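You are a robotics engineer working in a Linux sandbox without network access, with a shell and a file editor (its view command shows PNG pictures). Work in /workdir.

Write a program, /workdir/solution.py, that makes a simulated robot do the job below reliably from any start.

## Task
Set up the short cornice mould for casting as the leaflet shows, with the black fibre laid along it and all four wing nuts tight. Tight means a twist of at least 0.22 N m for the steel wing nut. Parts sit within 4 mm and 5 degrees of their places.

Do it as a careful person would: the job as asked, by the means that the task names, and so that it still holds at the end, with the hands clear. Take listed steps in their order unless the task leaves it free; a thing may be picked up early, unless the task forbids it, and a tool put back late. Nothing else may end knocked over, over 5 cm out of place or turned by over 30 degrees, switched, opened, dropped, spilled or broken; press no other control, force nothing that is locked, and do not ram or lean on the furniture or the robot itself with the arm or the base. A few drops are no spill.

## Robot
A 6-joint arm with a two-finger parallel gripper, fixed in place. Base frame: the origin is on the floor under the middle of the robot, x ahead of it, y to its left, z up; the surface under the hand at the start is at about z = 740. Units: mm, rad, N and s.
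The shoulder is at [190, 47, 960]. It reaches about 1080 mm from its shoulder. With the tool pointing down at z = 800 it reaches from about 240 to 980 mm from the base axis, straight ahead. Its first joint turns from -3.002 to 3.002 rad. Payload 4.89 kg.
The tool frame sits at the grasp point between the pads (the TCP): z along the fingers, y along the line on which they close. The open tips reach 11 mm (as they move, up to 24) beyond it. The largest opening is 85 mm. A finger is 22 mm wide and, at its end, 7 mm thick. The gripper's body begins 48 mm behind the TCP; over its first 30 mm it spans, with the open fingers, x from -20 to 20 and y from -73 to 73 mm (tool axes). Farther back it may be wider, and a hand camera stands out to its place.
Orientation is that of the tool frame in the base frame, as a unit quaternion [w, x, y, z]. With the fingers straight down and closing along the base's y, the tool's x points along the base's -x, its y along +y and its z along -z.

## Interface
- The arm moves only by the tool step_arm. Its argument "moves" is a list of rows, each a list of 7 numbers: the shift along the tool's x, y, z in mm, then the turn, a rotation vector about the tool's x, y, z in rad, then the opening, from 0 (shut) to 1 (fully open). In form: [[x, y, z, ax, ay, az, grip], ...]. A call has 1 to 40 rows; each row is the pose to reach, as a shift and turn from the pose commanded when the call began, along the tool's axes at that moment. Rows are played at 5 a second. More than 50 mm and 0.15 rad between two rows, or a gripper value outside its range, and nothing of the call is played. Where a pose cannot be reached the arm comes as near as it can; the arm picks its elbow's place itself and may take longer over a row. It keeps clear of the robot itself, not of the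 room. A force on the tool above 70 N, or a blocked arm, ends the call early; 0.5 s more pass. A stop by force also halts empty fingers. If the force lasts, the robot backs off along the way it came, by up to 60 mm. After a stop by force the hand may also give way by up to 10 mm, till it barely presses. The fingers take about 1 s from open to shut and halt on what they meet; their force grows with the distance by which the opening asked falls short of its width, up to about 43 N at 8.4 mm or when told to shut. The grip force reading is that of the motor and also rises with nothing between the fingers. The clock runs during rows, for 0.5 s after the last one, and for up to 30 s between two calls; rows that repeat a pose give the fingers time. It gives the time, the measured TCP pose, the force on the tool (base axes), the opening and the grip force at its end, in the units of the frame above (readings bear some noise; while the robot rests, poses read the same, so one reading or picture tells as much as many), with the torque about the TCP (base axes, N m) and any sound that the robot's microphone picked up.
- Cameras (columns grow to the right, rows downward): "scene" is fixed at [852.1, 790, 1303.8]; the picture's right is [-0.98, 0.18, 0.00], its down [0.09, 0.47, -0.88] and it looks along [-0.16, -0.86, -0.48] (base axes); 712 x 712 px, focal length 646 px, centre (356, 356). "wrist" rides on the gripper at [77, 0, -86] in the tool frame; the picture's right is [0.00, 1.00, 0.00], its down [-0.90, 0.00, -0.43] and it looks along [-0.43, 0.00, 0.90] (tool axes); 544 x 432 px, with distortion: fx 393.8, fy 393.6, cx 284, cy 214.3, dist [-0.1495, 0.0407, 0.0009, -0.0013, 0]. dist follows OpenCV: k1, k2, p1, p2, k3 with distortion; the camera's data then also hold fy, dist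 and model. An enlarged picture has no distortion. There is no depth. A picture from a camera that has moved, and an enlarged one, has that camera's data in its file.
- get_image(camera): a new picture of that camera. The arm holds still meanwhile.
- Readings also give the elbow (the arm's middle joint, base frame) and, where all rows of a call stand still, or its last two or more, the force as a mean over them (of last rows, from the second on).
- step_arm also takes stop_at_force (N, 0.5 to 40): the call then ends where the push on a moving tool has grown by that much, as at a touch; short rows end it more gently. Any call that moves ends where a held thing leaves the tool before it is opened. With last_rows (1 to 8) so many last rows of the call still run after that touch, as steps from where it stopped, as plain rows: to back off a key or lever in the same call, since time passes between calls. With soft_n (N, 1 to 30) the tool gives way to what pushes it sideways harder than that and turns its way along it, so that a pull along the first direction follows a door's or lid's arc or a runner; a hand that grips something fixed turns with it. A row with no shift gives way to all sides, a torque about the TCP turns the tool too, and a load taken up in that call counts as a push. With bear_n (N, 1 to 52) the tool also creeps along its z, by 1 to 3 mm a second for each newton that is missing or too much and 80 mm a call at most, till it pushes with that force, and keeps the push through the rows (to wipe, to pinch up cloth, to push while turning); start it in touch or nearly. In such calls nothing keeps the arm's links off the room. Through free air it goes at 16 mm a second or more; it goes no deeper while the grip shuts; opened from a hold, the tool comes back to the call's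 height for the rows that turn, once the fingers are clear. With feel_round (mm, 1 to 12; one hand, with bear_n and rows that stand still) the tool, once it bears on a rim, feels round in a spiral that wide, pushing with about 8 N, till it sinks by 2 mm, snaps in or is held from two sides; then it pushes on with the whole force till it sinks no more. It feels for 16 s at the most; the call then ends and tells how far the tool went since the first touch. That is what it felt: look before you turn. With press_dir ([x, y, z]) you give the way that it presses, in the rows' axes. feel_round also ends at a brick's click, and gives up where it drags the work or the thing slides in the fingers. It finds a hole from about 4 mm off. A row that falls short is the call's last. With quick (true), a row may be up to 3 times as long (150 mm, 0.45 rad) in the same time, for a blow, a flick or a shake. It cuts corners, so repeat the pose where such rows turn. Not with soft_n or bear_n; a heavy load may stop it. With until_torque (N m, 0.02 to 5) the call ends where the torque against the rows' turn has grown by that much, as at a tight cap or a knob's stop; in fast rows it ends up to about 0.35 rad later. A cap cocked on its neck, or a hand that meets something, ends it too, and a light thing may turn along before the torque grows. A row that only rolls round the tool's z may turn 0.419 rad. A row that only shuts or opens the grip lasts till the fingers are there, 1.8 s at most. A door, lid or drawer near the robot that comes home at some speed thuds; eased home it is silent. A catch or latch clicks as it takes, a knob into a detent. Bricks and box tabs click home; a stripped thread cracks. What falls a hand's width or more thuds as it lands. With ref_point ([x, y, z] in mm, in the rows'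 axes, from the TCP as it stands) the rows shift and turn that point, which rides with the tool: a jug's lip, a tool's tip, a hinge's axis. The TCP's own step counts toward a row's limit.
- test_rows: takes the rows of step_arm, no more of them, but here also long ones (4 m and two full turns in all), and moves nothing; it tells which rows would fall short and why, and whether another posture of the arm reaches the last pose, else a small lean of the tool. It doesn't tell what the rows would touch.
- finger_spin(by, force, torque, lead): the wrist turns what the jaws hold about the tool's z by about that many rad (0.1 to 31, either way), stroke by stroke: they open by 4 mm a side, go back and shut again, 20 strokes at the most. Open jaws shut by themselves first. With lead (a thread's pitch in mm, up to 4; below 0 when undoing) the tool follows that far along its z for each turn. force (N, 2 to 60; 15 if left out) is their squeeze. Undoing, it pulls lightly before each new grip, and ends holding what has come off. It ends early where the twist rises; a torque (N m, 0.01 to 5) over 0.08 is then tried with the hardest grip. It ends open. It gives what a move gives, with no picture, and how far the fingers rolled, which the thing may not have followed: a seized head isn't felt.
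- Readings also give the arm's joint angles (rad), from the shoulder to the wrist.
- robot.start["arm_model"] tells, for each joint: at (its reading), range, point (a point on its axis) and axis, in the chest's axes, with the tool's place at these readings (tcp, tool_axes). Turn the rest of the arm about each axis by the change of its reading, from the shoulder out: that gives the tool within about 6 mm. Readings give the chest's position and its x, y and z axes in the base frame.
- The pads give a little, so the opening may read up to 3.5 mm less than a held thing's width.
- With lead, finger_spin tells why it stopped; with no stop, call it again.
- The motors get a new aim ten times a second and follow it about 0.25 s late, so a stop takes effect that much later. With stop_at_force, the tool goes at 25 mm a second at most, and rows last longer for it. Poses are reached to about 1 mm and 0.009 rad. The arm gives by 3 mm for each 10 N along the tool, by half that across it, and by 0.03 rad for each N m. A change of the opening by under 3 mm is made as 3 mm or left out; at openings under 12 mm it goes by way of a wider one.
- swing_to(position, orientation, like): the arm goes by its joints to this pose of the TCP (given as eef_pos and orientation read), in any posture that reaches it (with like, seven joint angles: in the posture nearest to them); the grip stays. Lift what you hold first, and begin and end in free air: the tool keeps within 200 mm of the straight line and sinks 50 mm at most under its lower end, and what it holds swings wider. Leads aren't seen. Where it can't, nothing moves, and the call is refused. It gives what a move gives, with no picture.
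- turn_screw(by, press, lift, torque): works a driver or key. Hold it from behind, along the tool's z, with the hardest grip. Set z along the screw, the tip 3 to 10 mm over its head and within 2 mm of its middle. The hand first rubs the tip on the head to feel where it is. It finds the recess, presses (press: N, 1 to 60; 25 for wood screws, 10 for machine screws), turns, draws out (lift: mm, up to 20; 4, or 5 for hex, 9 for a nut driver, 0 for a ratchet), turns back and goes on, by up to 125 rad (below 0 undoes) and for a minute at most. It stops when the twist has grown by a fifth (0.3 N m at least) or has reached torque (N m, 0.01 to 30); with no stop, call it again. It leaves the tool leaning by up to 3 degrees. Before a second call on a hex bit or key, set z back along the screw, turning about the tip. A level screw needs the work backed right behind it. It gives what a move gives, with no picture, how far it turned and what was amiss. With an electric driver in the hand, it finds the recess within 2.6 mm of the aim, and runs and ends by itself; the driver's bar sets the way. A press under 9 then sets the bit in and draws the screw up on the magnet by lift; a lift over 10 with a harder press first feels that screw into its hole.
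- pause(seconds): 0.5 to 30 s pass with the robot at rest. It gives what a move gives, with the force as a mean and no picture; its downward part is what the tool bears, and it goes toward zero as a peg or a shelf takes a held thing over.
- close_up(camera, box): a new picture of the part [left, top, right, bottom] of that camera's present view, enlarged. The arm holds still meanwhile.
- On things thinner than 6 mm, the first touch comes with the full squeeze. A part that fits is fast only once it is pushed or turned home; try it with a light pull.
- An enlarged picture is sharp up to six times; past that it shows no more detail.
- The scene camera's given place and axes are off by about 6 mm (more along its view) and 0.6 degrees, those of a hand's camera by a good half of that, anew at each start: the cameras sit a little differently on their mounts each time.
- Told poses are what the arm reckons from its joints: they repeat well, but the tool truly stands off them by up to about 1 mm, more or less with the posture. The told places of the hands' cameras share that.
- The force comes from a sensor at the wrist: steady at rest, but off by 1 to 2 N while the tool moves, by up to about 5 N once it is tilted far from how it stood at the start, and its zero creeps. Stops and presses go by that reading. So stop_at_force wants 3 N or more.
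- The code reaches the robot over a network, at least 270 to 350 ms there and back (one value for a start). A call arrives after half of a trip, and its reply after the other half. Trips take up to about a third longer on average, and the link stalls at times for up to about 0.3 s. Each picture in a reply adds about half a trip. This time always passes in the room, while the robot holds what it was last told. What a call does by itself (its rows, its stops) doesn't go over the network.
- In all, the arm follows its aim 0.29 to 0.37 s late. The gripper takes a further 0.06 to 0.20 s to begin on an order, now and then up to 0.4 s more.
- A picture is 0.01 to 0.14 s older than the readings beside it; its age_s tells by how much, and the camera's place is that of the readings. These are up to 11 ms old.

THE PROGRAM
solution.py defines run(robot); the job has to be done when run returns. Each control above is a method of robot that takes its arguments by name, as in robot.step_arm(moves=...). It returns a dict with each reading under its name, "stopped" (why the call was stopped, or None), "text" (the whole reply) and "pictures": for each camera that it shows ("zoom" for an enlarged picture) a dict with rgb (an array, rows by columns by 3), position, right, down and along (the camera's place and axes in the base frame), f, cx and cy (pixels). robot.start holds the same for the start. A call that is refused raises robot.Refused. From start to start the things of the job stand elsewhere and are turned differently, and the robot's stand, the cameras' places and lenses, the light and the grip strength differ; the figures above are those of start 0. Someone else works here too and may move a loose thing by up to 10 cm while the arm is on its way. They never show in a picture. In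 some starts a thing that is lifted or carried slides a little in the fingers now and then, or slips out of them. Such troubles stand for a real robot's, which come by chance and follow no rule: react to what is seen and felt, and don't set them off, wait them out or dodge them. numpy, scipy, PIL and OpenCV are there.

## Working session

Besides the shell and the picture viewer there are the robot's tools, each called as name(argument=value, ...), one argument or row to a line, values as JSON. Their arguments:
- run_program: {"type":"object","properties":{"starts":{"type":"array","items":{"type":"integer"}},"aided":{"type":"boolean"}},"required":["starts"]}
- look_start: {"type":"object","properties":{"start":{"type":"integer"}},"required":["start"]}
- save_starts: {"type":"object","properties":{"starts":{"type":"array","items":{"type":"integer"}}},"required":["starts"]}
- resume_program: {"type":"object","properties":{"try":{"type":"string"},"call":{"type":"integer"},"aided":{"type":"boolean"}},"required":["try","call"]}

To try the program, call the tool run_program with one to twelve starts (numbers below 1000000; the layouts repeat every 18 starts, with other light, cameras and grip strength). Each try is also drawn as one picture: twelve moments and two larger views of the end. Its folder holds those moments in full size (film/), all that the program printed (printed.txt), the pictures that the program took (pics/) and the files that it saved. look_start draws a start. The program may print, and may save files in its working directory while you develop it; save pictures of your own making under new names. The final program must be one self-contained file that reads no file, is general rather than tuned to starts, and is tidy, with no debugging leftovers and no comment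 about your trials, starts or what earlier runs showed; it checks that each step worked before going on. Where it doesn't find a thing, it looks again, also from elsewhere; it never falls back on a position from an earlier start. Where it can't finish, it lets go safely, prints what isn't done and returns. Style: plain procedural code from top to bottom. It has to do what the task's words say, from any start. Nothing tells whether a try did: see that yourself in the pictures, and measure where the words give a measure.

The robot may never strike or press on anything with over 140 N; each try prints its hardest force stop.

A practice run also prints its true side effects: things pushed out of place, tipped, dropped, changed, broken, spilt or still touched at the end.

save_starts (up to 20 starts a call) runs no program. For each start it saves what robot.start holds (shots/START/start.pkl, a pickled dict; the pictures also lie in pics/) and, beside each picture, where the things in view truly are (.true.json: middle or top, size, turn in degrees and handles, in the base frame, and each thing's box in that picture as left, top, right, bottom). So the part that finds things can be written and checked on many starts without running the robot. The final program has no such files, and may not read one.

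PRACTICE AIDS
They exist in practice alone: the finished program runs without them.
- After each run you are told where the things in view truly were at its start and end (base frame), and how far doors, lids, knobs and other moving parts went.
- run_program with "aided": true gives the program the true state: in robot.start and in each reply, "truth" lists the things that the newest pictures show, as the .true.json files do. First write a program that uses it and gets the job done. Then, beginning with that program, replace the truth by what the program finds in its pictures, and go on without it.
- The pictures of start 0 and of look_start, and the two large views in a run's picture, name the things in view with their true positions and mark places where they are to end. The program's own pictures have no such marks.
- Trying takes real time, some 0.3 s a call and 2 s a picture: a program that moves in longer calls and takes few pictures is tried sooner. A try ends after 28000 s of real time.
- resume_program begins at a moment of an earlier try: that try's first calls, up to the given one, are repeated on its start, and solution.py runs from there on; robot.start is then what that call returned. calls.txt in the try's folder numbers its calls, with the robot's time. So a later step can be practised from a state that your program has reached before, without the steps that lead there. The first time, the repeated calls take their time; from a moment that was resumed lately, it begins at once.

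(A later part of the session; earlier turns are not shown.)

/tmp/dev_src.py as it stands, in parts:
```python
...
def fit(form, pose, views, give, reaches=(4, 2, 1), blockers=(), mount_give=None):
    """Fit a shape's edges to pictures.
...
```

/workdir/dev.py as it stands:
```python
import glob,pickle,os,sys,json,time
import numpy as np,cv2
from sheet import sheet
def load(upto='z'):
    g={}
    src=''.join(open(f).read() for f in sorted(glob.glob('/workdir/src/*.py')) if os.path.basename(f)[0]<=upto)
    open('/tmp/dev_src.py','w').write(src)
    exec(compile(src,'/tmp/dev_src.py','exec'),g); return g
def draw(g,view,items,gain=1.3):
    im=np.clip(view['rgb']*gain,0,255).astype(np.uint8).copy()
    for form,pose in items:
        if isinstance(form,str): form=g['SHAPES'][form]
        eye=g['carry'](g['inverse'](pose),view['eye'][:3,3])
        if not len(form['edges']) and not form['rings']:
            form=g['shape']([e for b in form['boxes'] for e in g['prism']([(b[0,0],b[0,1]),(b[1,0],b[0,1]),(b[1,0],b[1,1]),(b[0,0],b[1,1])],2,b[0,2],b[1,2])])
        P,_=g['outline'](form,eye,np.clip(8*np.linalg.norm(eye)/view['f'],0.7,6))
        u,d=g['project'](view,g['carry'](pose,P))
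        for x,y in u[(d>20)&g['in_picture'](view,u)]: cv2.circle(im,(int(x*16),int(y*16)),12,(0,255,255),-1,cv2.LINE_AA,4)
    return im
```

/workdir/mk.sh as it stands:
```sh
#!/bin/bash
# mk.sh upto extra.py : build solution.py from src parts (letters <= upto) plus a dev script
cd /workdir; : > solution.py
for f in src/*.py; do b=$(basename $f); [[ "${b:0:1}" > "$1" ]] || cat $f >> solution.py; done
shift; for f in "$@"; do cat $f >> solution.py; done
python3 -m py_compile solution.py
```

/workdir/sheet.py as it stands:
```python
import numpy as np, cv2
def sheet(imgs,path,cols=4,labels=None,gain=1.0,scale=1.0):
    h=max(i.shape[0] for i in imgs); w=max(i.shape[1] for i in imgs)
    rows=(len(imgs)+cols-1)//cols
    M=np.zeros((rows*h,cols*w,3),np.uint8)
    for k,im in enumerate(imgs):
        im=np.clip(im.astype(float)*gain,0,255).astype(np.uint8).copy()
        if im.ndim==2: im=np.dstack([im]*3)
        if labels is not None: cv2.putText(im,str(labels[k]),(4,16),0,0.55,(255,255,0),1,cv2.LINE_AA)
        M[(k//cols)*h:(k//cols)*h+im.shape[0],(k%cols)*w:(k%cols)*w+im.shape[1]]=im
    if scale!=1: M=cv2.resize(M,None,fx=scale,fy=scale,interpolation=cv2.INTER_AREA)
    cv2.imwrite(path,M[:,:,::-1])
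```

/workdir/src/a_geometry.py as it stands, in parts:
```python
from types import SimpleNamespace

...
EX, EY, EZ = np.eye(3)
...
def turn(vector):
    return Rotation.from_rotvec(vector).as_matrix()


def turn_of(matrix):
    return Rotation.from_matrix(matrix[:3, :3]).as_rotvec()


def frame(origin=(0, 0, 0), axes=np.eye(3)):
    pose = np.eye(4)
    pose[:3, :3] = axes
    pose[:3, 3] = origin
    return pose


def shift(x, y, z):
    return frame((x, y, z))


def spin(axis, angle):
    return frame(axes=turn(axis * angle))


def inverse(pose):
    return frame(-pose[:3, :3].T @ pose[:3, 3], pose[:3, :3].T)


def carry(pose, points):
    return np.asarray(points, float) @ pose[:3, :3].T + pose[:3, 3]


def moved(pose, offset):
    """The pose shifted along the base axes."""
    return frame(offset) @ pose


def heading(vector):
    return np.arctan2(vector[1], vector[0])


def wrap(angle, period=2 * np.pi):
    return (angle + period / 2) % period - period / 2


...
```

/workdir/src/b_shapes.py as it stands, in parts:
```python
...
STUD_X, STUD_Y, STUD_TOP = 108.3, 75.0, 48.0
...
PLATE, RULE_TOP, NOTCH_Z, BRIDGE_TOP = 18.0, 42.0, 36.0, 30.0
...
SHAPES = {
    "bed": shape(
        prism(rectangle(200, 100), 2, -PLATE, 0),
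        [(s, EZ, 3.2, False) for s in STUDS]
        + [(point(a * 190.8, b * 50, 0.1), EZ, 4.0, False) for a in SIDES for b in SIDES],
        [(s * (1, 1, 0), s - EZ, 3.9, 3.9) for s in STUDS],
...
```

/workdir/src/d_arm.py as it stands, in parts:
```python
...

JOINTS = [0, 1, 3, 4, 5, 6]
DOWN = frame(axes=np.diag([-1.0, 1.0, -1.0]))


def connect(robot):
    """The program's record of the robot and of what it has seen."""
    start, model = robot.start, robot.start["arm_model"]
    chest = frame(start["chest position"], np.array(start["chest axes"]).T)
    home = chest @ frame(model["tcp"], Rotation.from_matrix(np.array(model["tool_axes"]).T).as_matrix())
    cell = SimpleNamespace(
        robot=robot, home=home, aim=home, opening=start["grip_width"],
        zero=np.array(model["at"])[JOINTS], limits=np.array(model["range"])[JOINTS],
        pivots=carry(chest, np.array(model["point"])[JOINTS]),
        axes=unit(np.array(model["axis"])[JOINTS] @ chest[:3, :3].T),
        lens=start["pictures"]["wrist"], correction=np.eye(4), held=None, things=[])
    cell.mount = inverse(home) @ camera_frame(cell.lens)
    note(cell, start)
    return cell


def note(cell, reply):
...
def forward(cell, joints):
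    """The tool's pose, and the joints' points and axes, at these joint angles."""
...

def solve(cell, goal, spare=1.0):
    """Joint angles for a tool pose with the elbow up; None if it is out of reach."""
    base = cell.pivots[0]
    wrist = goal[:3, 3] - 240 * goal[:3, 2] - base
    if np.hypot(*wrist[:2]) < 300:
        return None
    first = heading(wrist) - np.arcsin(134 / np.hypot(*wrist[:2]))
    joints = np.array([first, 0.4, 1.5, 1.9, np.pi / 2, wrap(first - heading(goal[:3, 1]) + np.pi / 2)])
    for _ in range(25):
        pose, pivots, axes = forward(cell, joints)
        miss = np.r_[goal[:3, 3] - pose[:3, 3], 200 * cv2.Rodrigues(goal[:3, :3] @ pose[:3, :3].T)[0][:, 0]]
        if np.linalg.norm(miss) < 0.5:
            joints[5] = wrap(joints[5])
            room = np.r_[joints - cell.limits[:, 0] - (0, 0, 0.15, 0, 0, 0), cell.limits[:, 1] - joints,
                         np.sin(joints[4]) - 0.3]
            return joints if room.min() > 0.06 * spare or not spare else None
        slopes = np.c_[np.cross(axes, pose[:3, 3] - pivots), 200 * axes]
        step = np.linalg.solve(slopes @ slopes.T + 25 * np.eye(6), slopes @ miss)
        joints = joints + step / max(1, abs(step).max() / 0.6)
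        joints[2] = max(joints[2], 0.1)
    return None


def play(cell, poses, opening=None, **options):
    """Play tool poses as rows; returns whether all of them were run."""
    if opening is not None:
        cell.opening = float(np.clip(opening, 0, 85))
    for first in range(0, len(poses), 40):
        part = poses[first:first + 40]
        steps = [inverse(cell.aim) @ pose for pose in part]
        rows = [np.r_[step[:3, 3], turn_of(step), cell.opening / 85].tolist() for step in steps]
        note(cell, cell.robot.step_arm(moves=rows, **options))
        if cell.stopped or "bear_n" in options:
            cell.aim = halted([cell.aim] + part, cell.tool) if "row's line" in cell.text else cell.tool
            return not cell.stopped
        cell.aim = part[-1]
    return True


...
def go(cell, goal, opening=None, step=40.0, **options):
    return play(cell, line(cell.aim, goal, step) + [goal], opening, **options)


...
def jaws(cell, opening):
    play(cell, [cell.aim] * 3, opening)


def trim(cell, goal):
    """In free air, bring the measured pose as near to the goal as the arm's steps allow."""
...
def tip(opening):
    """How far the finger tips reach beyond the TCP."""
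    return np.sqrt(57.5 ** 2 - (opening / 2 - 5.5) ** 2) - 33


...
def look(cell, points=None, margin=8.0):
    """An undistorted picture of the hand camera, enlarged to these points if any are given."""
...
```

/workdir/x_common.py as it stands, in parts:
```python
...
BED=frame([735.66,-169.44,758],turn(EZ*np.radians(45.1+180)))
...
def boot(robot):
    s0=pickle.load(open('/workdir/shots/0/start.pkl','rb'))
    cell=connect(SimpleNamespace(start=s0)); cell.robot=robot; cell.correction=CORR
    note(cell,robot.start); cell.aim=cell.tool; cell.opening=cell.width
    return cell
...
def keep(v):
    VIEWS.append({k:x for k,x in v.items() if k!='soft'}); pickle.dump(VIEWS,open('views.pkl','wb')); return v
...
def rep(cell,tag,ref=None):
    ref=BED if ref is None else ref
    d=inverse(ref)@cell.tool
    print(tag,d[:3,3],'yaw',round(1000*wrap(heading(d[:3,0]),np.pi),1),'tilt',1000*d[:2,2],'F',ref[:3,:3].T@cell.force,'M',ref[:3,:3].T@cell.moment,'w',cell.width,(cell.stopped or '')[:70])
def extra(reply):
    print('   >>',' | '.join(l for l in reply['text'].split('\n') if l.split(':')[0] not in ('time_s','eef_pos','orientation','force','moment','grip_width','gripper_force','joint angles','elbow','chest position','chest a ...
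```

```bash
cd /workdir && python3 -c "
import pickle,numpy as np
from dev import *
g=load(); globals().update(g)
np.set_printoptions(suppress=True,precision=3,linewidth=200)
for s in (0,1,7):
    st=pickle.load(open(f'shots/{s}/start.pkl','rb')); c=connect(SimpleNamespace(start=st))
    print(c.zero,c.limits.T)
    for q in (np.zeros(6),np.array([0,0,0,0,np.pi/2,0])):
        p,piv,ax=forward(c,q); print(np.c_[piv,ax]); print(p[:3])
"
```

```text
[-1.226  0.197  1.5    1.696  1.571 -1.226] [[-2.967 -1.658  0.035 -1.152 -2.967 -3.054]
 [ 2.967  1.955  2.862  4.765  2.967  3.054]]
[[  60.      -0.088  959.9      0.       0.       1.   ]
 [  60.033  137.918  959.9     -0.       1.       0.   ]
 [  60.052    6.854 1384.88    -0.       1.      -0.   ]
 [  60.06     6.901 1776.862    0.      -1.      -0.   ]
 [  60.061  133.868 1776.862   -1.      -0.       0.   ]
 [ 160.055  233.861 1776.844   -0.       1.      -0.   ]]
[[  -1.       0.      -0.     160.128]
 [  -0.       0.       1.     375.961]
 [   0.       1.      -0.    1776.914]]
[[  60.      -0.088  959.9      0.       0.       1.   ]
 [  60.033  137.918  959.9     -0.       1.       0.   ]
 [  60.052    6.854 1384.88    -0.       1.      -0.   ]
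 [  60.06     6.901 1776.862    0.      -1.      -0.   ]
 [  60.061  133.868 1776.862   -1.      -0.       0.   ]
 [ 160.065  133.867 1676.879    0.      -0.      -1.   ]]
[[  -1.      -0.       0.     160.153]
 [  -0.       1.      -0.     133.936]
 [  -0.      -0.      -1.    1534.779]]
[ 1.104 -0.092  1.775  1.683  1.571  1.104] [[-2.967 -1.658  0.035 -1.152 -2.967 -3.054]
 [ 2.967  1.955  2.862  4.765  2.967  3.054]]
[[  60.1      0.3    960.3      0.       0.       1.   ]
 [  60.078  138.266  960.3      0.       1.       0.   ]
 [  60.041    7.276 1385.313    0.       1.       0.   ]
 [  60.07     7.32  1777.382   -0.      -1.      -0.   ]
 [  60.086  134.33  1777.382   -1.       0.       0.   ]
 [ 160.019  234.305 1777.348   -0.       1.      -0.   ]]
[[  -1.       0.      -0.     160.044]
 [  -0.       0.       1.     376.405]
 [   0.       1.      -0.    1777.364]]
[[  60.1      0.3    960.3      0.       0.       1.   ]
 [  60.078  138.266  960.3      0.       1.       0.   ]
 [  60.041    7.276 1385.313    0.       1.       0.   ]
 [  60.07     7.32  1777.382   -0.      -1.      -0.   ]
 [  60.086  134.33  1777.382   -1.       0.       0.   ]
 [ 160.011  134.294 1677.399   -0.      -0.      -1.   ]]
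[[  -1.       0.      -0.     160.026]
 [   0.       1.      -0.     134.31 ]
 [   0.      -0.      -1.    1535.299]]
[-0.449  0.132  1.632  1.763  1.571 -0.451] [[-2.967 -1.658  0.035 -1.152 -2.967 -3.054]
 [ 2.967  1.955  2.862  4.765  2.967  3.054]]
[[  59.9      0.112  960.       0.       0.       1.   ]
 [  59.846  138.092  960.      -0.       1.       0.   ]
 [  59.902    7.084 1384.997   -0.       1.      -0.   ]
 [  59.898    7.144 1777.011    0.      -1.       0.   ]
 [  59.823  134.122 1777.011   -1.      -0.      -0.   ]
 [ 159.831  234.121 1777.043   -0.       1.       0.   ]]
[[  -1.       0.      -0.     159.724]
 [  -0.      -0.       1.     376.221]
 [   0.       1.       0.    1777.023]]
[[  59.9      0.112  960.       0.       0.       1.   ]
 [  59.846  138.092  960.      -0.       1.       0.   ]
 [  59.902    7.084 1384.997   -0.       1.      -0.   ]
 [  59.898    7.144 1777.011    0.      -1.       0.   ]
 [  59.823  134.122 1777.011   -1.      -0.      -0.   ]
 [ 159.866  134.178 1677.046   -0.       0.      -1.   ]]
[[  -1.      -0.      -0.     159.807]
 [  -0.       1.       0.     134.158]
 [   0.       0.      -1.    1534.946]]
```

```bash
cd /workdir && python3 - <<'EOF'
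s=open('/workdir/src/d_arm.py').read()
old=s[s.index('def solve('):s.index('def play(')]
new='''def solve(cell, goal, spare=1.0):
    """Joint angles for a tool pose with the elbow up; None if it is out of reach."""
    upper, lower, aside, elbow, hand = cell.links
    x, z = goal[:3, 0], goal[:3, 2]
    wrist = goal[:3, 3] - hand * z - cell.pivots[0]
    radius = math.hypot(wrist[0], wrist[1])
    if radius < 200 + 80 * spare:
        return None
    first = math.atan2(wrist[1], wrist[0]) - math.asin(aside / radius)
    outward, sideways = np.array([[math.cos(first), math.sin(first), 0], [-math.sin(first), math.cos(first), 0]])
    pitch = math.atan2(-z @ outward, -z[2])
    out, up = wrist @ outward - elbow * math.cos(pitch), wrist[2] + elbow * math.sin(pitch)
    bend = (out ** 2 + up ** 2 - upper ** 2 - lower ** 2) / (2 * upper * lower)
    if abs(bend) >= 1:
        return None
    third = math.acos(bend)
    second = math.atan2(out, up) - math.atan2(lower * math.sin(third), upper + lower * bend)
    back = math.sin(pitch) * EZ - math.cos(pitch) * outward
    joints = np.array([first, second, third, second + third - pitch, math.acos(np.clip(z @ sideways, -1, 1)),
                       math.atan2(-goal[:3, 1] @ back, x @ back)])
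    room = np.minimum(joints - cell.limits[:, 0], cell.limits[:, 1] - joints) - spare * JOINT_ROOM
    return joints if room.min() > 0 or not spare else None


'''
s=s.replace(old,new)
s=s.replace('''JOINTS = [0, 1, 3, 4, 5, 6]
''','''JOINTS = [0, 1, 3, 4, 5, 6]
JOINT_ROOM = np.array([0.1, 0.1, 0.25, 0.1, 0.3, 0.08])
''')
s=s.replace('''    note(cell, start)
''','''    upright, pivots, _ = forward(cell, np.zeros(6))
    cell.links = (*np.diff(pivots[1:4, 2]), pivots[4, 1] - pivots[0, 1], pivots[5, 0] - pivots[4, 0],
                  upright[1, 3] - pivots[4, 1])
    note(cell, start)
''')
open('/workdir/src/d_arm.py','w').write(s)
s=open('/workdir/src/a_geometry.py').read()
s=s.replace('from types import','import math\nfrom types import')
open('/workdir/src/a_geometry.py','w').write(s)
EOF
python3 -c "
import pickle,numpy as np
from dev import *
g=load(); globals().update(g)
np.set_printoptions(suppress=True,precision=3,linewidth=200)
st=pickle.load(open(f'shots/0/start.pkl','rb')); c=connect(SimpleNamespace(start=st)); print(c.links)
for k in range(5):
    q=np.array([0,0.4,1.5,1.9,1.57,0])+np.random.randn(6)*[.5,.2,.3,.5,.4,1.5]; T=forward(c,q)[0]; print(q,solve(c,T))
t=time.time()
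for k in range(1000): solve(c,T)
print(time.time()-t)
"
sed -i 's/s+0.5/s-0.4/g' x6.py; ./mk.sh d x_common.py x6.py
```

```text
(np.float64(424.9804609513586), np.float64(391.9811906339405), np.float64(133.95578496256192), np.float64(99.99322366566372), np.float64(242.09306060991867))
[-0.15   0.113  1.494  0.789  1.551 -0.973] [-0.15   0.114  1.494  0.789  1.551 -0.973]
[-1.297  0.431  1.731  1.03   1.988  0.851] [-1.297  0.432  1.73   1.03   1.988  0.851]
[0.402 0.538 1.714 2.444 1.971 1.355] [0.402 0.538 1.713 2.444 1.971 1.355]
[-0.016  0.493  2.122  2.036  1.975  0.92 ] [-0.016  0.494  2.121  2.036  1.976  0.92 ]
[-0.686  0.798  1.361  1.75   1.621  0.276] [-0.686  0.799  1.36   1.75   1.621  0.276]
0.020609140396118164
```

resume_program(
  try="012_start0",
  call=36,
)

```text
start 0: the program ran to its end; ended at 131 s after 30 calls; force stops 0; side effects: cast nut0 is still touched; picture: runs/014_start0/film.png
truly, at the start (base frame, mm): green side rule middle [578.0, -10.0, 767.0], turned 46.0 degrees; red end stop middle [740.0, 8.0, 764.0], turned -44.0 degrees; pine lath middle [534.0, -322.0, 750.0], turned -48.0 degrees; blue bridge middle [937.0, -19.0, 755.0], turned -145.0 degrees; green side rule middle [612.0, -62.0, 767.0], turned -136.0 degrees; red end stop middle [773.0, 132.0, 764.0], turned 50.0 degrees; pine lath middle [474.0, -331.0, 750.0], turned -42.0 degrees; blue bridge middle [987.0, 34.0, 755.0], turned -132.0 degrees; fibre wad middle [862.0, 157.0, 749.0], turned 118.0 degrees; fibre wad middle [972.0, 219.0, 749.0], turned 163.0 degrees; fibre wad middle [1112.0, -5.0, 749.0], turned 122.0 degrees; brass pin middle [549.0, -464.0, 763.0], turned 54.0 degrees; brass pin middle [681.0, -515.0, 763.0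], turned -123.0 degrees; brass pin middle [422.0, -153.0, 763.0], turned -71.0 degrees; brass pin middle [746.0, -354.0, 763.0], turned 59.0 degrees; steel wing nut middle [359.0, -333.0, 748.0], turned 60.0 degrees
truly, at the end (base frame, mm): green side rule middle [683.0, -117.0, 785.0], turned 45.0 degrees; red end stop middle [740.0, 8.0, 764.0], turned -44.0 degrees; pine lath middle [534.0, -322.0, 750.0], turned -48.0 degrees; blue bridge middle [937.0, -19.0, 755.0], turned -145.0 degrees; green side rule middle [788.0, -222.0, 785.0], turned -135.0 degrees; red end stop middle [773.0, 132.0, 764.0], turned 50.0 degrees; pine lath middle [474.0, -331.0, 750.0], turned -42.0 degrees; blue bridge middle [987.0, 34.0, 755.0], turned -132.0 degrees; fibre wad middle [862.0, 157.0, 749.0], turned 118.0 degrees; fibre wad middle [972.0, 219.0, 749.0], turned 163.0 degrees; fibre wad middle [1112.0, -5.0, 749.0], turned 122.0 degrees; brass pin middle [681.0, -515.0, 763.0], turned -123.0 degrees; brass pin middle [422.0, -153.0, 763.0], turned -71.0 degrees; brass pin middle [746.0, -354.0, 763.0], turned 59.0 degrees; steel wing nut middle [606.0, -193.0, 817.0], turned 22.0 degrees; steel wing nut middle [266.0, -521.0, 748.0], turned 18.0 degrees
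[ 350.59 -328.17  747.86] 0.9795918367346939
down pos [ 0.76 16.74 14.62] aim-meas [-0.48 -0.6  -0.73] F [0.2 0.  0.4] M [-0.01  0.03  0.01] w 52.5 None
shut pos [ 0.76 17.04 14.62] aim-meas [-0.48 -0.6  -1.03] F [0.24 0.15 0.72] M [0.   0.03 0.01] w 40.9 None
in hand [0.06 0.83 0.51] [-16.2   14.11   7.88] 0.9612403100775194
[-0.09  0.84  1.94  3.46  2.47 -2.37] [[  0.2    0.92   0.35  -2.42]
 [  0.44  -0.4    0.8  -81.06]
 [  0.88  -0.01  -0.48  65.1 ]
 [  0.     0.     0.     1.  ]]
in hand [-0.05 -0.15 -0.03] [-4.99  3.22 -5.77] 0.9883720930232558
set pos [ -2.46 -80.75  66.8 ] aim-meas [-0.25  0.19  0.  ] F [-0.3 -1.7  1.1] M [0.12 0.1  0.2 ] w 40.9 stopped in row 6: the force on the tool changed by as much as was asked; the commanded pose now lies on the row's line, as far along as the tool got
in hand [0.   0.32 0.21] [ 2.18  1.04 -2.56] 0.9612403100775194
[-0.4   0.54  1.73  2.27  1.57 -2.36]
stands [0.11 0.45 0.1 ] [0.   0.   0.02] 0.9
shut pos [ 0.26  0.26 30.1 ] aim-meas [-0.14 -0.34 -0.59] F [-0.01  0.37  0.26] M [-0.04  0.    0.01] w 40.9 None
in hand [ 0.13 -0.49  1.55] [13.89  9.63  0.01] 1.0
in hand [ 0.01 -0.05  0.1 ] [ 1.05 -0.78  0.46] 0.9681274900398407
nut at [[ 1.    0.    0.    0.32]
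 [-0.    1.   -0.    0.04]
 [-0.    0.    1.    3.55]]
time_s: 130.6
eef_pos: [605.7, -192.3, 837.4]
orientation: [0.001, 0.829, -0.558, 0.008]
force: [1.0, -0.6, -0.1]
moment: [-0.02, 0.03, 0.01]
grip_width: 40.9
gripper_force: 41.7
joint angles: [-0.572, 0.424, 0.0, 1.906, 2.344, 1.573, -2.529]
elbow: [210.8, -89.0, 1347.1]
joints allow a turn about the tool's z of: [5.585, -0.524]
chest position: [0.0, -0.1, 959.9]
chest axes: [[1.0, 0.0, 0.0], [0.0, 1.0, 0.0], [0.0, 0.0, 1.0]]
```

```bash
cd /workdir && tail -2 runs/014_start0/calls.txt; cat > x7.py <<'EOF'
def run(robot):
    cell=boot(robot); cell.opening=0
    goal=BED@shift(STUD_X,-STUD_Y,STUD_TOP)@spin(EZ,-0.4)
    G=inverse(moved(goal,[0,0,3.55]))@cell.tool
    def nuthand(G):
        p=cell.tool@inverse(G); v=keep(look(cell,carry(p,[0,0,9]),25))
        p,sh,_=fit(SHAPES['nut'],p,[v],[1,3,3,.2,.1,.1],(3,2,1,.5)); G2=inverse(p)@cell.tool
        print('   in hand',(G@inverse(G2))[:3,3],turn_of(G@inverse(G2))*1000,sh,'nut',(inverse(goal)@p)[:3,3],1000*(inverse(goal)@p)[:2,2]); return G2
    rep(cell,'start',goal)
    go(cell,moved(cell.aim,[0,0,-8]),step=1.5,stop_at_force=3); rep(cell,'touch',goal); G=nuthand(G)
    play(cell,[moved(cell.aim,[0,0,-1])]*3); rep(cell,'press',goal)
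    def about(a,dz): 
        c=goal[:3,3]; return frame(c+[0,0,dz])@spin(EZ,-a)@frame(-c)
    for k in range(6):
        a=cell.aim
        play(cell,[about(t,-1.25*t/2/np.pi)@a for t in (0.29,0.58,0.87,0.87,0.87)]); rep(cell,'turn',goal); extra({'text':cell.text}); G=nuthand(G)
    play(cell,[moved(cell.aim,[0,0,1])]*3); rep(cell,'lift',goal)
    play(cell,[moved(cell.aim,[0,0,1])]*3); rep(cell,'lift',goal)
    play(cell,[moved(cell.aim,[0,0,1])]*3); rep(cell,'lift',goal); G=nuthand(G)
EOF
./mk.sh d x_common.py x7.py
```

```text
65 130.6 s step_arm
66 130.9 s close_up
```

resume_program(
  try="014_start0",
  call=66,
)

```text
start 0: the program ran to its end; ended at 155 s after 19 calls; force stops 0; side effects: cast nut0 is still touched; picture: runs/015_start0/film.png
truly, at the start (base frame, mm): green side rule middle [578.0, -10.0, 767.0], turned 46.0 degrees; red end stop middle [740.0, 8.0, 764.0], turned -44.0 degrees; pine lath middle [534.0, -322.0, 750.0], turned -48.0 degrees; blue bridge middle [937.0, -19.0, 755.0], turned -145.0 degrees; green side rule middle [612.0, -62.0, 767.0], turned -136.0 degrees; red end stop middle [773.0, 132.0, 764.0], turned 50.0 degrees; pine lath middle [474.0, -331.0, 750.0], turned -42.0 degrees; blue bridge middle [987.0, 34.0, 755.0], turned -132.0 degrees; fibre wad middle [862.0, 157.0, 749.0], turned 118.0 degrees; fibre wad middle [972.0, 219.0, 749.0], turned 163.0 degrees; fibre wad middle [1112.0, -5.0, 749.0], turned 122.0 degrees; brass pin middle [549.0, -464.0, 763.0], turned 54.0 degrees; brass pin middle [681.0, -515.0, 763.0], turned -123.0 degrees; brass pin middle [422.0, -153.0, 763.0], turned -71.0 degrees; brass pin middle [746.0, -354.0, 763.0], turned 59.0 degrees; steel wing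 nut middle [359.0, -333.0, 748.0], turned 60.0 degrees
truly, at the end (base frame, mm): green side rule middle [683.0, -117.0, 785.0], turned 45.0 degrees; red end stop middle [740.0, 8.0, 764.0], turned -44.0 degrees; pine lath middle [534.0, -322.0, 750.0], turned -48.0 degrees; blue bridge middle [937.0, -19.0, 755.0], turned -145.0 degrees; green side rule middle [788.0, -222.0, 785.0], turned -135.0 degrees; red end stop middle [773.0, 132.0, 764.0], turned 50.0 degrees; pine lath middle [474.0, -331.0, 750.0], turned -42.0 degrees; blue bridge middle [987.0, 34.0, 755.0], turned -132.0 degrees; fibre wad middle [862.0, 157.0, 749.0], turned 118.0 degrees; fibre wad middle [972.0, 219.0, 749.0], turned 163.0 degrees; fibre wad middle [1112.0, -5.0, 749.0], turned 122.0 degrees; brass pin middle [681.0, -515.0, 763.0], turned -123.0 degrees; brass pin middle [422.0, -153.0, 763.0], turned -71.0 degrees; brass pin middle [746.0, -354.0, 763.0], turned 59.0 degrees; steel wing nut middle [606.0, -193.0, 814.0], turned 83.0 degrees; steel wing nut middle [266.0, -521.0, 748.0], turned 18.0 degrees
.01] w 40.9 
touch [-0.04 -0.86 30.7 ] yaw 1570.6 tilt [-7.81 11.62] F [-0.24  0.21  0.4 ] M [-0.01 -0.02  0.01] w 40.9 stopped in row 3: the force on the tool changed by as much as was aske
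   in hand [-0.18  0.77 -0.26] [37.93 -1.87 -3.38] 0.9960159362549801 nut [-0.13  1.42  2.37] [ -1.98 -36.78]
press [-0.04 -0.86 30.7 ] yaw 1570.6 tilt [-7.81 11.62] F [-0.08 -0.09  2.81] M [-0.05 -0.08  0.  ] w 40.9 
turn [-0.36 -0.84 30.6 ] yaw 695.0 tilt [-2.76 17.79] F [-0.37  0.02  2.91] M [-0.03  0.06  0.01] w 40.9 
   >> joints allow a turn about the tool's z of: [4.712, -1.396]
   in hand [ 0.   -0.03  0.03] [-4.62 -0.24 -1.44] 0.9760956175298805 nut [0.6  0.75 2.43] [-18.67 -23.07]
turn [-0.57 -0.32 30.1 ] yaw -174.8 tilt [14.05 12.6 ] F [0.62 0.33 3.05] M [0.04 0.03 0.04] w 40.9 
   >> joints allow a turn about the tool's z of: [3.84, -2.269]
   in hand [-0.01 -0.51 -0.27] [-50.45  -0.81   2.04] 0.9722222222222222 nut [0.82 0.14 1.54] [17.61 -7.48]
turn [-0.59 -0.1  29.9 ] yaw -1045.2 tilt [14.31 -1.84] F [-1.1  -1.11  3.88] M [ 0.06 -0.09  0.02] w 40.9 
   >> joints allow a turn about the tool's z of: [2.967, -3.142]
   in hand [-0.    0.09 -0.03] [ 7.97  0.72 -0.79] 1.0 nut [ 0.3  -0.66  1.38] [  6.48 -14.37]
turn [-0.39  0.14 29.7 ] yaw 1226.0 tilt [  3.87 -13.6 ] F [-1.9  -2.41  3.81] M [ 0.03 -0.02  0.04] w 40.9 
   >> joints allow a turn about the tool's z of: [2.094, -4.014]
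   in hand [-0.04  0.01  0.1 ] [-1.79  2.1  -0.03] 0.9841269841269841 nut [-0.58 -0.85  1.07] [ -5.87 -12.05]
turn [-0.07  0.12 29.6 ] yaw 353.8 tilt [-14.2  -11.77] F [-4.48 -0.85  2.7 ] M [-0.03  0.07  0.03] w 40.9 
   >> joints allow a turn about the tool's z of: [1.222, -4.712]
   in hand [ 0.02 -0.04  0.07] [-3.27 -1.02  2.89] 0.9920634920634921 nut [-1.65 -0.22  1.14] [-10.12  -5.  ]
turn [ 0.09 -0.27 29.4 ] yaw -511.3 tilt [-23.29   2.35] F [-3.23  1.75  2.23] M [0.02 0.04 0.04] w 40.9 
   >> joints allow a turn about the tool's z of: [0.349, -5.585]
   in hand [-0.11 -0.16 -0.25] [-1.2   6.2  -0.06] 0.9761904761904762 nut [-1.48  0.84  0.58] [-4.25  9.12]
lift [ 0.09 -0.27 29.4 ] yaw -511.3 tilt [-23.29   2.35] F [-3.54  2.24  0.  ] M [0.05 0.05 0.04] w 40.9 
lift [ 0.09 -0.27 29.4 ] yaw -513.3 tilt [-23.29   2.37] F [-3.85  2.78 -2.43] M [0.08 0.09 0.03] w 40.9 
lift [ 0.09 -0.27 29.4 ] yaw -513.3 tilt [-23.29   2.37] F [-4.22  3.26 -4.74] M [0.09 0.08 0.03] w 40.9 
   in hand [-0.02 -0.02 -0.04] [ 0.04  1.52 -0.83] 0.9722222222222222 nut [-1.48  0.9   0.61] [-3.11 10.24]
```

```bash
cd /workdir && cat > x8.py <<'EOF'
def run(robot):
    cell=boot(robot); cell.opening=0
    goal=BED@shift(STUD_X,-STUD_Y,STUD_TOP)@spin(EZ,-0.4)
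    yaw=heading(cell.tool[:3,0])
    def T(c,z,yaw): return frame([c[0],c[1],z],turn(EZ*(yaw-np.pi)))@DOWN
    c=goal[:3,3].copy(); z=cell.tool[2,3]
    def roll(a,b,za,zb,step=0.4):
        n=int(np.ceil(abs(b-a)/step)); return [T(c,za+(zb-za)*k/n,a+(b-a)*k/n) for k in range(1,n+1)]
    for k in range(11):
        play(cell,[T(c,z,yaw)]*2,50)
        play(cell,roll(yaw,yaw+np.pi,z,z)); 
        if k in (0,1,8):
            p=frame([c[0],c[1],z-30.1],turn(EZ*(yaw+np.pi/2)))
            v=keep(look(cell,carry(p,[0,0,9]),25)); p,sh,_=fit(SHAPES['nut'],p,[v],[2,2,.2,0,0,.1],(2,1,.5)); print('  nut',(inverse(goal)@p)[:3,3],sh,'in tool',(inverse(cell.tool)@p)[:3,3])
        play(cell,[cell.aim]*2,0); rep(cell,'shut',goal)
        slow=k>=6
        ok=play(cell,roll(yaw+np.pi,yaw,z,z-0.625,0.1 if slow else 0.4),until_torque=0.15); rep(cell,'turn%d'%k,goal)
        if not ok: extra({'text':cell.text}); break
        z-=0.625
    y=heading(cell.aim[:3,0]); z=cell.aim[2,3]
    print(robot.pause(seconds=0.5)['moment'])
    for k in range(10):
        y-=0.0175; play(cell,[T(c,z,y)]*2); rep(cell,'tight',goal)
        if abs(cell.moment[2])>0.5: break
    play(cell,[cell.aim]*2,52); go(cell,moved(cell.aim,[0,0,50])); keep(look(cell,goal[:3,3],25))
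EOF
./mk.sh d x_common.py x8.py
```

```text
(no output)
```

resume_program(
  try="015_start0",
  call=81,
)

```text
start 0: the program ran to its end; ended at 251 s after 48 calls; force stops 0; side effects: none; picture: runs/016_start0/film.png
truly, at the start (base frame, mm): green side rule middle [578.0, -10.0, 767.0], turned 46.0 degrees; red end stop middle [740.0, 8.0, 764.0], turned -44.0 degrees; pine lath middle [534.0, -322.0, 750.0], turned -48.0 degrees; blue bridge middle [937.0, -19.0, 755.0], turned -145.0 degrees; green side rule middle [612.0, -62.0, 767.0], turned -136.0 degrees; red end stop middle [773.0, 132.0, 764.0], turned 50.0 degrees; pine lath middle [474.0, -331.0, 750.0], turned -42.0 degrees; blue bridge middle [987.0, 34.0, 755.0], turned -132.0 degrees; fibre wad middle [862.0, 157.0, 749.0], turned 118.0 degrees; fibre wad middle [972.0, 219.0, 749.0], turned 163.0 degrees; fibre wad middle [1112.0, -5.0, 749.0], turned 122.0 degrees; brass pin middle [549.0, -464.0, 763.0], turned 54.0 degrees; brass pin middle [681.0, -515.0, 763.0], turned -123.0 degrees; brass pin middle [422.0, -153.0, 763.0], turned -71.0 degrees; brass pin middle [746.0, -354.0, 763.0], turned 59.0 degrees; steel wing nut middle [359.0, -333.0, 748.0], turned 60.0 degrees
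truly, at the end (base frame, mm): green side rule middle [683.0, -117.0, 785.0], turned 45.0 degrees; red end stop middle [740.0, 8.0, 764.0], turned -44.0 degrees; pine lath middle [534.0, -322.0, 750.0], turned -48.0 degrees; blue bridge middle [937.0, -19.0, 755.0], turned -145.0 degrees; green side rule middle [788.0, -222.0, 785.0], turned -135.0 degrees; red end stop middle [773.0, 132.0, 764.0], turned 50.0 degrees; pine lath middle [474.0, -331.0, 750.0], turned -42.0 degrees; blue bridge middle [987.0, 34.0, 755.0], turned -132.0 degrees; fibre wad middle [862.0, 157.0, 749.0], turned 118.0 degrees; fibre wad middle [972.0, 219.0, 749.0], turned 163.0 degrees; fibre wad middle [1112.0, -5.0, 749.0], turned 122.0 degrees; brass pin middle [681.0, -515.0, 763.0], turned -123.0 degrees; brass pin middle [422.0, -153.0, 763.0], turned -71.0 degrees; brass pin middle [746.0, -354.0, 763.0], turned 59.0 degrees; steel wing nut middle [606.0, -193.0, 809.0], turned 96.0 degrees; steel wing nut middle [266.0, -521.0, 748.0], turned 18.0 degrees
1] w 40.9 
turn2 [-1.14  0.67 27.4 ] yaw -513.2 tilt [0. 0.] F [-6.25  1.36  1.8 ] M [-0.07  0.19  0.02] w 40.9 
shut [ 0.52 -0.55 27.4 ] yaw -513.2 tilt [4.41 4.53] F [-0.37 -0.44  0.18] M [ 0.01 -0.02  0.  ] w 40.9 
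turn3 [-0.87  0.56 26.8 ] yaw -515.2 tilt [ 0.06 -4.47] F [-6.67  2.18 -0.1 ] M [-0.23  0.15  0.02] w 40.9 
shut [ 0.61 -0.59 26.8 ] yaw -515.2 tilt [2.67 0.93] F [-0.33 -0.33  0.07] M [-0.02 -0.01 -0.01] w 40.9 
turn4 [-1.27  0.61 26.3 ] yaw -511.2 tilt [-2.67 -0.93] F [-5.8   1.93  0.9 ] M [-0.2   0.16  0.04] w 40.9 
shut [ 0.56 -0.46 26.1 ] yaw -511.2 tilt [3.54 2.73] F [-0.45 -0.07  0.17] M [-0.05 -0.04  0.  ] w 40.9 
turn5 [-1.4   0.56 25.3 ] yaw -509.2 tilt [-0.87 -1.8 ] F [-6.5   2.33 -0.1 ] M [-0.22  0.12  0.04] w 40.9 
shut [ 0.44 -0.73 25.5 ] yaw -513.2 tilt [7.14 0.99] F [-0.5   0.03  0.1 ] M [-0.06 -0.03  0.  ] w 40.9 
turn6 [-1.31  0.52 24.9 ] yaw -509.2 tilt [-5.34 -1.87] F [-6.38  1.31  0.1 ] M [-0.18  0.13  0.03] w 40.9 
shut [ 0.61 -0.59 25.  ] yaw -511.2 tilt [8.94 0.13] F [-0.31 -0.14  0.31] M [-0.01  0.   -0.01] w 40.9 
turn7 [-1.37  0.11 24.3 ] yaw -148.6 tilt [-2.46 -1.4 ] F [ 0.49 -1.71  2.9 ] M [-0.02 -0.08 -0.18] w 40.9 stopped in row 30: the torque grew by the amount asked; the commanded 
   >> joints allow a turn about the tool's z of: [0.698, -5.236] | stopped in row 30: the torque grew by the amount asked; the commanded pose is now the measured one
[-0.1, 0.07, 0.1]
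tight [-1.24  0.17 24.2 ] yaw -152.6 tilt [-3.53 -5.25] F [-3.38 -2.19  0.9 ] M [ 0.29 -0.01  0.14] w 40.9 
tight [-1.15  0.13 24.1 ] yaw -164.7 tilt [-4.94 -2.76] F [-4.78  0.98  0.  ] M [-0.35  0.18  0.11] w 40.9 
tight [-1.15  0.13 24.1 ] yaw -182.8 tilt [-4.96 -2.71] F [-3.23 -2.36  1.5 ] M [0.08 0.03 0.22] w 40.9 
tight [-1.15  0.13 24.  ] yaw -202.9 tilt [-3.08 -3.24] F [-3.37 -1.65  1.5 ] M [-0.15  0.06  0.25] w 40.9 
tight [-1.02  0.18 24.  ] yaw -214.9 tilt [-4.41 -0.72] F [-3.98 -0.22  0.1 ] M [-0.39  0.18  0.14] w 40.9 
tight [-0.92  0.15 24.  ] yaw -237.0 tilt [-4.42 -0.68] F [-4.81  0.12  0.1 ] M [ 0.29 -0.04  0.03] w 40.9 
tight [-0.92  0.15 24.  ] yaw -255.1 tilt [-1.26 -3.79] F [-4.33  0.25  0.2 ] M [0.2  0.05 0.14] w 40.9 
tight [-0.83  0.11 24.  ] yaw -267.0 tilt [-2.54 -1.25] F [-2.03  1.37  0.  ] M [0.13 0.09 0.28] w 40.9 
tight [-0.89  0.24 24.2 ] yaw -287.1 tilt [-3.11  3.21] F [-3.55  2.96  0.1 ] M [0.3  0.01 0.14] w 40.9 
tight [-0.89  0.24 24.1 ] yaw -301.1 tilt [-1.21  2.56] F [-2.72  2.08  0.5 ] M [-0.23  0.12  0.33] w 40.9
```

```bash
cd /workdir && cat runs/016_start0/printed.txt | head -20; python3 -c "
import pickle
from sheet import sheet
V=pickle.load(open('runs/016_start0/views.pkl','rb'))
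print(len(V))
sheet([v['rgb'] for v in V],'v/a.png',cols=3,gain=1.3)
"
```

```text
  nut [-0.16  0.34 -0.54] 0.975 in tool [-1.07  0.53 29.47]
shut [ 0.61 -0.59 29.1 ] yaw -509.2 tilt [ 7.21 -3.47] F [-0.24 -0.61  1.15] M [-0.08 -0.   -0.01] w 40.9 
turn0 [-1.26  0.39 28.5 ] yaw -511.2 tilt [ 1.8  -0.87] F [-6.21  1.45  1.3 ] M [-0.08  0.25  0.03] w 40.9 
  nut [-0.01  0.15 -1.18] 0.9607142857142857 in tool [-0.88  0.23 29.17]
shut [ 0.61 -0.59 28.6 ] yaw -509.2 tilt [2.67 0.94] F [-0.5  -0.61  0.13] M [ 0.03 -0.02 -0.01] w 40.9 
turn1 [-1.05  0.63 27.8 ] yaw -509.2 tilt [-0.87 -1.8 ] F [-6.3   1.49 -0.1 ] M [-0.16  0.16  0.03] w 40.9 
shut [ 0.8  -0.66 27.9 ] yaw -511.2 tilt [2.67 0.93] F [-0.4  -0.35  1.31] M [-0.16  0.    0.01] w 40.9 
turn2 [-1.14  0.67 27.4 ] yaw -513.2 tilt [0. 0.] F [-6.25  1.36  1.8 ] M [-0.07  0.19  0.02] w 40.9 
shut [ 0.52 -0.55 27.4 ] yaw -513.2 tilt [4.41 4.53] F [-0.37 -0.44  0.18] M [ 0.01 -0.02  0.  ] w 40.9 
turn3 [-0.87  0.56 26.8 ] yaw -515.2 tilt [ 0.06 -4.47] F [-6.67  2.18 -0.1 ] M [-0.23  0.15  0.02] w 40.9 
shut [ 0.61 -0.59 26.8 ] yaw -515.2 tilt [2.67 0.93] F [-0.33 -0.33  0.07] M [-0.02 -0.01 -0.01] w 40.9 
turn4 [-1.27  0.61 26.3 ] yaw -511.2 tilt [-2.67 -0.93] F [-5.8   1.93  0.9 ] M [-0.2   0.16  0.04] w 40.9 
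shut [ 0.56 -0.46 26.1 ] yaw -511.2 tilt [3.54 2.73] F [-0.45 -0.07  0.17] M [-0.05 -0.04  0.  ] w 40.9 
turn5 [-1.4   0.56 25.3 ] yaw -509.2 tilt [-0.87 -1.8 ] F [-6.5   2.33 -0.1 ] M [-0.22  0.12  0.04] w 40.9 
shut [ 0.44 -0.73 25.5 ] yaw -513.2 tilt [7.14 0.99] F [-0.5   0.03  0.1 ] M [-0.06 -0.03  0.  ] w 40.9 
turn6 [-1.31  0.52 24.9 ] yaw -509.2 tilt [-5.34 -1.87] F [-6.38  1.31  0.1 ] M [-0.18  0.13  0.03] w 40.9 
shut [ 0.61 -0.59 25.  ] yaw -511.2 tilt [8.94 0.13] F [-0.31 -0.14  0.31] M [-0.01  0.   -0.01] w 40.9 
turn7 [-1.37  0.11 24.3 ] yaw -148.6 tilt [-2.46 -1.4 ] F [ 0.49 -1.71  2.9 ] M [-0.02 -0.08 -0.18] w 40.9 stopped in row 30: the torque grew by the amount asked; the commanded 
   >> joints allow a turn about the tool's z of: [0.698, -5.236] | stopped in row 30: the torque grew by the amount asked; the commanded pose is now the measured one
[-0.1, 0.07, 0.1]
3
```

View /workdir/v/a.png

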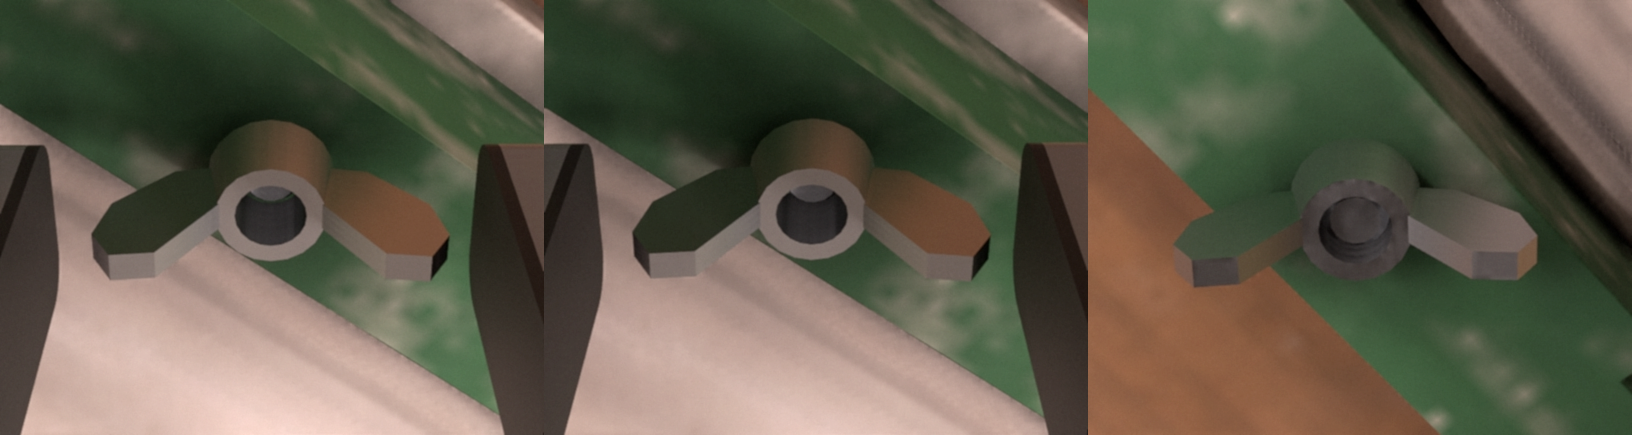

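```bash
cd /workdir && tail -5 runs/016_start0/calls.txt; cat > x9.py <<'EOF'
def run(robot):
    cell=boot(robot); cell.opening=52
    goal=BED@shift(STUD_X,-STUD_Y,STUD_TOP)@spin(EZ,-0.4)
    p=BED@shift(STUD_X,-STUD_Y,RULE_TOP)@spin(EZ,np.radians(96-45.1))
    v=keep(look(cell,carry(p,[0,0,9]),25)); p,sh,_=fit(SHAPES['nut'],p,[v],[2,2,.2,0,0,.1],(2,1,.5)); print('  nut',(inverse(goal)@p)[:3,3],sh,'in tool',(inverse(cell.tool)@p)[:3,3])
    yaw=heading(cell.tool[:3,0])
    def T(c,z,yaw): return frame([c[0],c[1],z],turn(EZ*(yaw-np.pi)))@DOWN
    c=p[:3,3].copy(); z=p[2,3]+30
    y=heading(p[:3,1]); y=yaw+wrap(y-yaw,np.pi)
    go(cell,T(c,z+10,y)); trim(cell,T(c,z+10,y)); go(cell,moved(cell.aim,[0,0,-10])); play(cell,[cell.aim]*2,0); rep(cell,'shut',goal)
    for k in range(14):
        play(cell,[cell.aim@spin(EZ,0.035)]*2)
        M=[cell.moment]+[robot.pause(seconds=0.5)['moment'] for i in range(4)]
        rep(cell,'tight',goal); print('     ',np.array(M)[:,2]); extra({'text':cell.text})
        if np.mean(M,0)[2]>1.2: break
    play(cell,[cell.aim]*2,52); go(cell,moved(cell.aim,[0,0,50]))
    v=keep(look(cell,carry(p,[0,0,9]),25)); print(heading(cell.tool[:3,0])-y)
EOF
./mk.sh d x_common.py x9.py
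```

```text
125 246.0 s step_arm
126 247.4 s step_arm
127 248.9 s step_arm
128 250.5 s step_arm
129 250.8 s close_up
```

resume_program(
  try="016_start0",
  call=129,
)

```text
start 0: the program ran to its end; ended at 357 s after 77 calls; force stops 0; side effects: none; picture: runs/017_start0/film.png
truly, at the start (base frame, mm): green side rule middle [578.0, -10.0, 767.0], turned 46.0 degrees; red end stop middle [740.0, 8.0, 764.0], turned -44.0 degrees; pine lath middle [534.0, -322.0, 750.0], turned -48.0 degrees; blue bridge middle [937.0, -19.0, 755.0], turned -145.0 degrees; green side rule middle [612.0, -62.0, 767.0], turned -136.0 degrees; red end stop middle [773.0, 132.0, 764.0], turned 50.0 degrees; pine lath middle [474.0, -331.0, 750.0], turned -42.0 degrees; blue bridge middle [987.0, 34.0, 755.0], turned -132.0 degrees; fibre wad middle [862.0, 157.0, 749.0], turned 118.0 degrees; fibre wad middle [972.0, 219.0, 749.0], turned 163.0 degrees; fibre wad middle [1112.0, -5.0, 749.0], turned 122.0 degrees; brass pin middle [549.0, -464.0, 763.0], turned 54.0 degrees; brass pin middle [681.0, -515.0, 763.0], turned -123.0 degrees; brass pin middle [422.0, -153.0, 763.0], turned -71.0 degrees; brass pin middle [746.0, -354.0, 763.0], turned 59.0 degrees; steel wing nut middle [359.0, -333.0, 748.0], turned 60.0 degrees
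truly, at the end (base frame, mm): green side rule middle [683.0, -117.0, 785.0], turned 45.0 degrees; red end stop middle [740.0, 8.0, 764.0], turned -44.0 degrees; pine lath middle [534.0, -322.0, 750.0], turned -48.0 degrees; blue bridge middle [937.0, -19.0, 755.0], turned -145.0 degrees; green side rule middle [788.0, -222.0, 785.0], turned -135.0 degrees; red end stop middle [773.0, 132.0, 764.0], turned 50.0 degrees; pine lath middle [474.0, -331.0, 750.0], turned -42.0 degrees; blue bridge middle [987.0, 34.0, 755.0], turned -132.0 degrees; fibre wad middle [862.0, 157.0, 749.0], turned 118.0 degrees; fibre wad middle [972.0, 219.0, 749.0], turned 163.0 degrees; fibre wad middle [1112.0, -5.0, 749.0], turned 122.0 degrees; brass pin middle [681.0, -515.0, 763.0], turned -123.0 degrees; brass pin middle [422.0, -153.0, 763.0], turned -71.0 degrees; brass pin middle [746.0, -354.0, 763.0], turned 59.0 degrees; steel wing nut middle [606.0, -193.0, 810.0], turned 136.0 degrees; steel wing nut middle [266.0, -521.0, 748.0], turned 18.0 degrees
.5 23.8] yaw -379.2 tilt [-8.92 -0.72] F [-0.3  -2.58  0.  ] M [-0.17  0.05  0.34] w 40.9 
      [ 0.34  0.14  0.15  0.02 -0.09]
   >> joints allow a turn about the tool's z of: [0.349, -5.585]
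tight [-1.13  0.45 23.6 ] yaw -417.1 tilt [-3.68  1.57] F [ 3.55 -2.42  0.  ] M [-0.   -0.03  0.3 ] w 40.9 
      [ 0.3   0.06 -0.08 -0.18 -0.18]
   >> joints allow a turn about the tool's z of: [0.349, -5.585]
tight [-1.59  0.63 24.1 ] yaw -449.1 tilt [-6.29  0.61] F [-0.26 -0.65  0.  ] M [ 0.06 -0.03  0.42] w 40.9 
      [ 0.42  0.15 -0.02 -0.18 -0.15]
   >> joints allow a turn about the tool's z of: [0.349, -5.585]
tight [-1.22  0.48 24.4 ] yaw -485.2 tilt [-3.62  1.69] F [0.5  0.44 0.3 ] M [0.15 0.04 0.32] w 40.9 
      [ 0.32  0.09  0.06 -0.14 -0.13]
   >> joints allow a turn about the tool's z of: [0.349, -5.585]
tight [-1.37  0.65 24.6 ] yaw -525.2 tilt [-6.27  0.85] F [ 0.16  1.45 -0.1 ] M [-0.05  0.13  0.02] w 40.9 
      [ 0.02 -0.13 -0.19 -0.23 -0.07]
   >> joints allow a turn about the tool's z of: [0.349, -5.76]
tight [-1.37  0.65 24.  ] yaw -559.4 tilt [-5.34  2.74] F [ 0.42 -0.82  0.5 ] M [0.08 0.02 0.25] w 40.9 
      [ 0.25 -0.09 -0.09 -0.01 -0.03]
   >> joints allow a turn about the tool's z of: [0.175, -5.76]
tight [-1.44  1.   23.6 ] yaw -593.5 tilt [-7.17 -0.7 ] F [ 0.4 -0.6  0.6] M [-0.04  0.09  0.17] w 40.2 
      [ 0.17 -0.02 -0.24 -0.22 -0.23]
   >> joints allow a turn about the tool's z of: [0.175, -5.76]
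tight [-1.35  0.97 23.4 ] yaw -635.9 tilt [-3.49  1.96] F [ 0.32 -0.02  0.  ] M [-0.    0.04  0.07] w 39.9 
      [ 0.07  0.01 -0.03 -0.25 -0.09]
   >> joints allow a turn about the tool's z of: [0.175, -5.76]
tight [-1.59  1.17 23.9 ] yaw -664.2 tilt [-5.47 -1.45] F [-0.22 -0.02  0.3 ] M [ 0.1  -0.03  0.  ] w 39.5 
      [ 0.   -0.27 -0.3  -0.28 -0.2 ]
   >> joints allow a turn about the tool's z of: [0.175, -5.76]
tight [-1.38  0.87 24.1 ] yaw -706.6 tilt [-4.46  0.37] F [ 0.26 -0.43  0.  ] M [ 0.21 -0.05 -0.15] w 38.8 
      [-0.15 -0.31 -0.22 -0.24 -0.2 ]
   >> joints allow a turn about the tool's z of: [0.175, -5.934]
tight [-1.11  0.76 24.4 ] yaw -747.0 tilt [-4.45  0.46] F [-0.43  0.28  0.2 ] M [ 0.    0.05 -0.29] w 37.4 
      [-0.29 -0.03 -0.02 -0.02 -0.02]
   >> joints allow a turn about the tool's z of: [0.0, -5.934]
tight [-1.11  0.76 24.6 ] yaw -775.7 tilt [-5.02  3.3 ] F [ 0.02 -0.22  2.6 ] M [-0.04 -0.01  0.  ] w 14.0 
      [0. 0. 0. 0. 0.]
   >> joints allow a turn about the tool's z of: [0.0, -5.934]
-0.48822139634679274
```

```bash
cd /workdir && cat > x10.py <<'EOF'
def run(robot):
    cell=boot(robot); cell.opening=0
    goal=BED@shift(STUD_X,-STUD_Y,STUD_TOP)@spin(EZ,-0.4)
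    yaw=heading(cell.tool[:3,0])
    def T(c,z,yaw): return frame([c[0],c[1],z],turn(EZ*(yaw-np.pi)))@DOWN
    c=goal[:3,3].copy(); z=cell.tool[2,3]
    def roll(a,b,za,zb,step=0.4):
        n=int(np.ceil(abs(b-a)/step)); return [T(c,za+(zb-za)*k/n,a+(b-a)*k/n) for k in range(1,n+1)]
    play(cell,[T(c,z,yaw)]*2,50)
    z=goal[2,3]+4+tip(17)
    y0=yaw+3*np.pi/2
    play(cell,roll(yaw,y0,z+18,z+18)); jaws(cell,17)
    y1=y0-np.pi-0.9
    for k in range(11):
        play(cell,[T(c,z,y0)]*2,stop_at_force=8); rep(cell,'down',goal)
        ok=play(cell,roll(y0,y0-np.pi-0.58,z,z,0.3),until_torque=0.15); rep(cell,'turn%d'%k,goal)
        if not ok: extra({'text':cell.text}); break
        play(cell,[cell.aim@spin(EZ,-0.3),moved(cell.aim@spin(EZ,-0.5),[0,0,10])]+roll(y0-np.pi,y0,z+18,z+18))
    for k in range(14):
        play(cell,[cell.aim@spin(EZ,0.035)]*2)
        M=[cell.moment]+[robot.pause(seconds=0.5)['moment'] for i in range(2)]
        rep(cell,'tight',goal); print('     ',np.array(M)[:,2],cell.text.count('crack'))
        if np.mean(M,0)[2]>0.9: break
    keep(look(cell,goal[:3,3],25))
    play(cell,[cell.aim@spin(EZ,-0.3)]*2,24); go(cell,moved(cell.aim,[0,0,50])); keep(look(cell,goal[:3,3],25))
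EOF
./mk.sh d x_common.py x10.py
```

```text
(no output)
```

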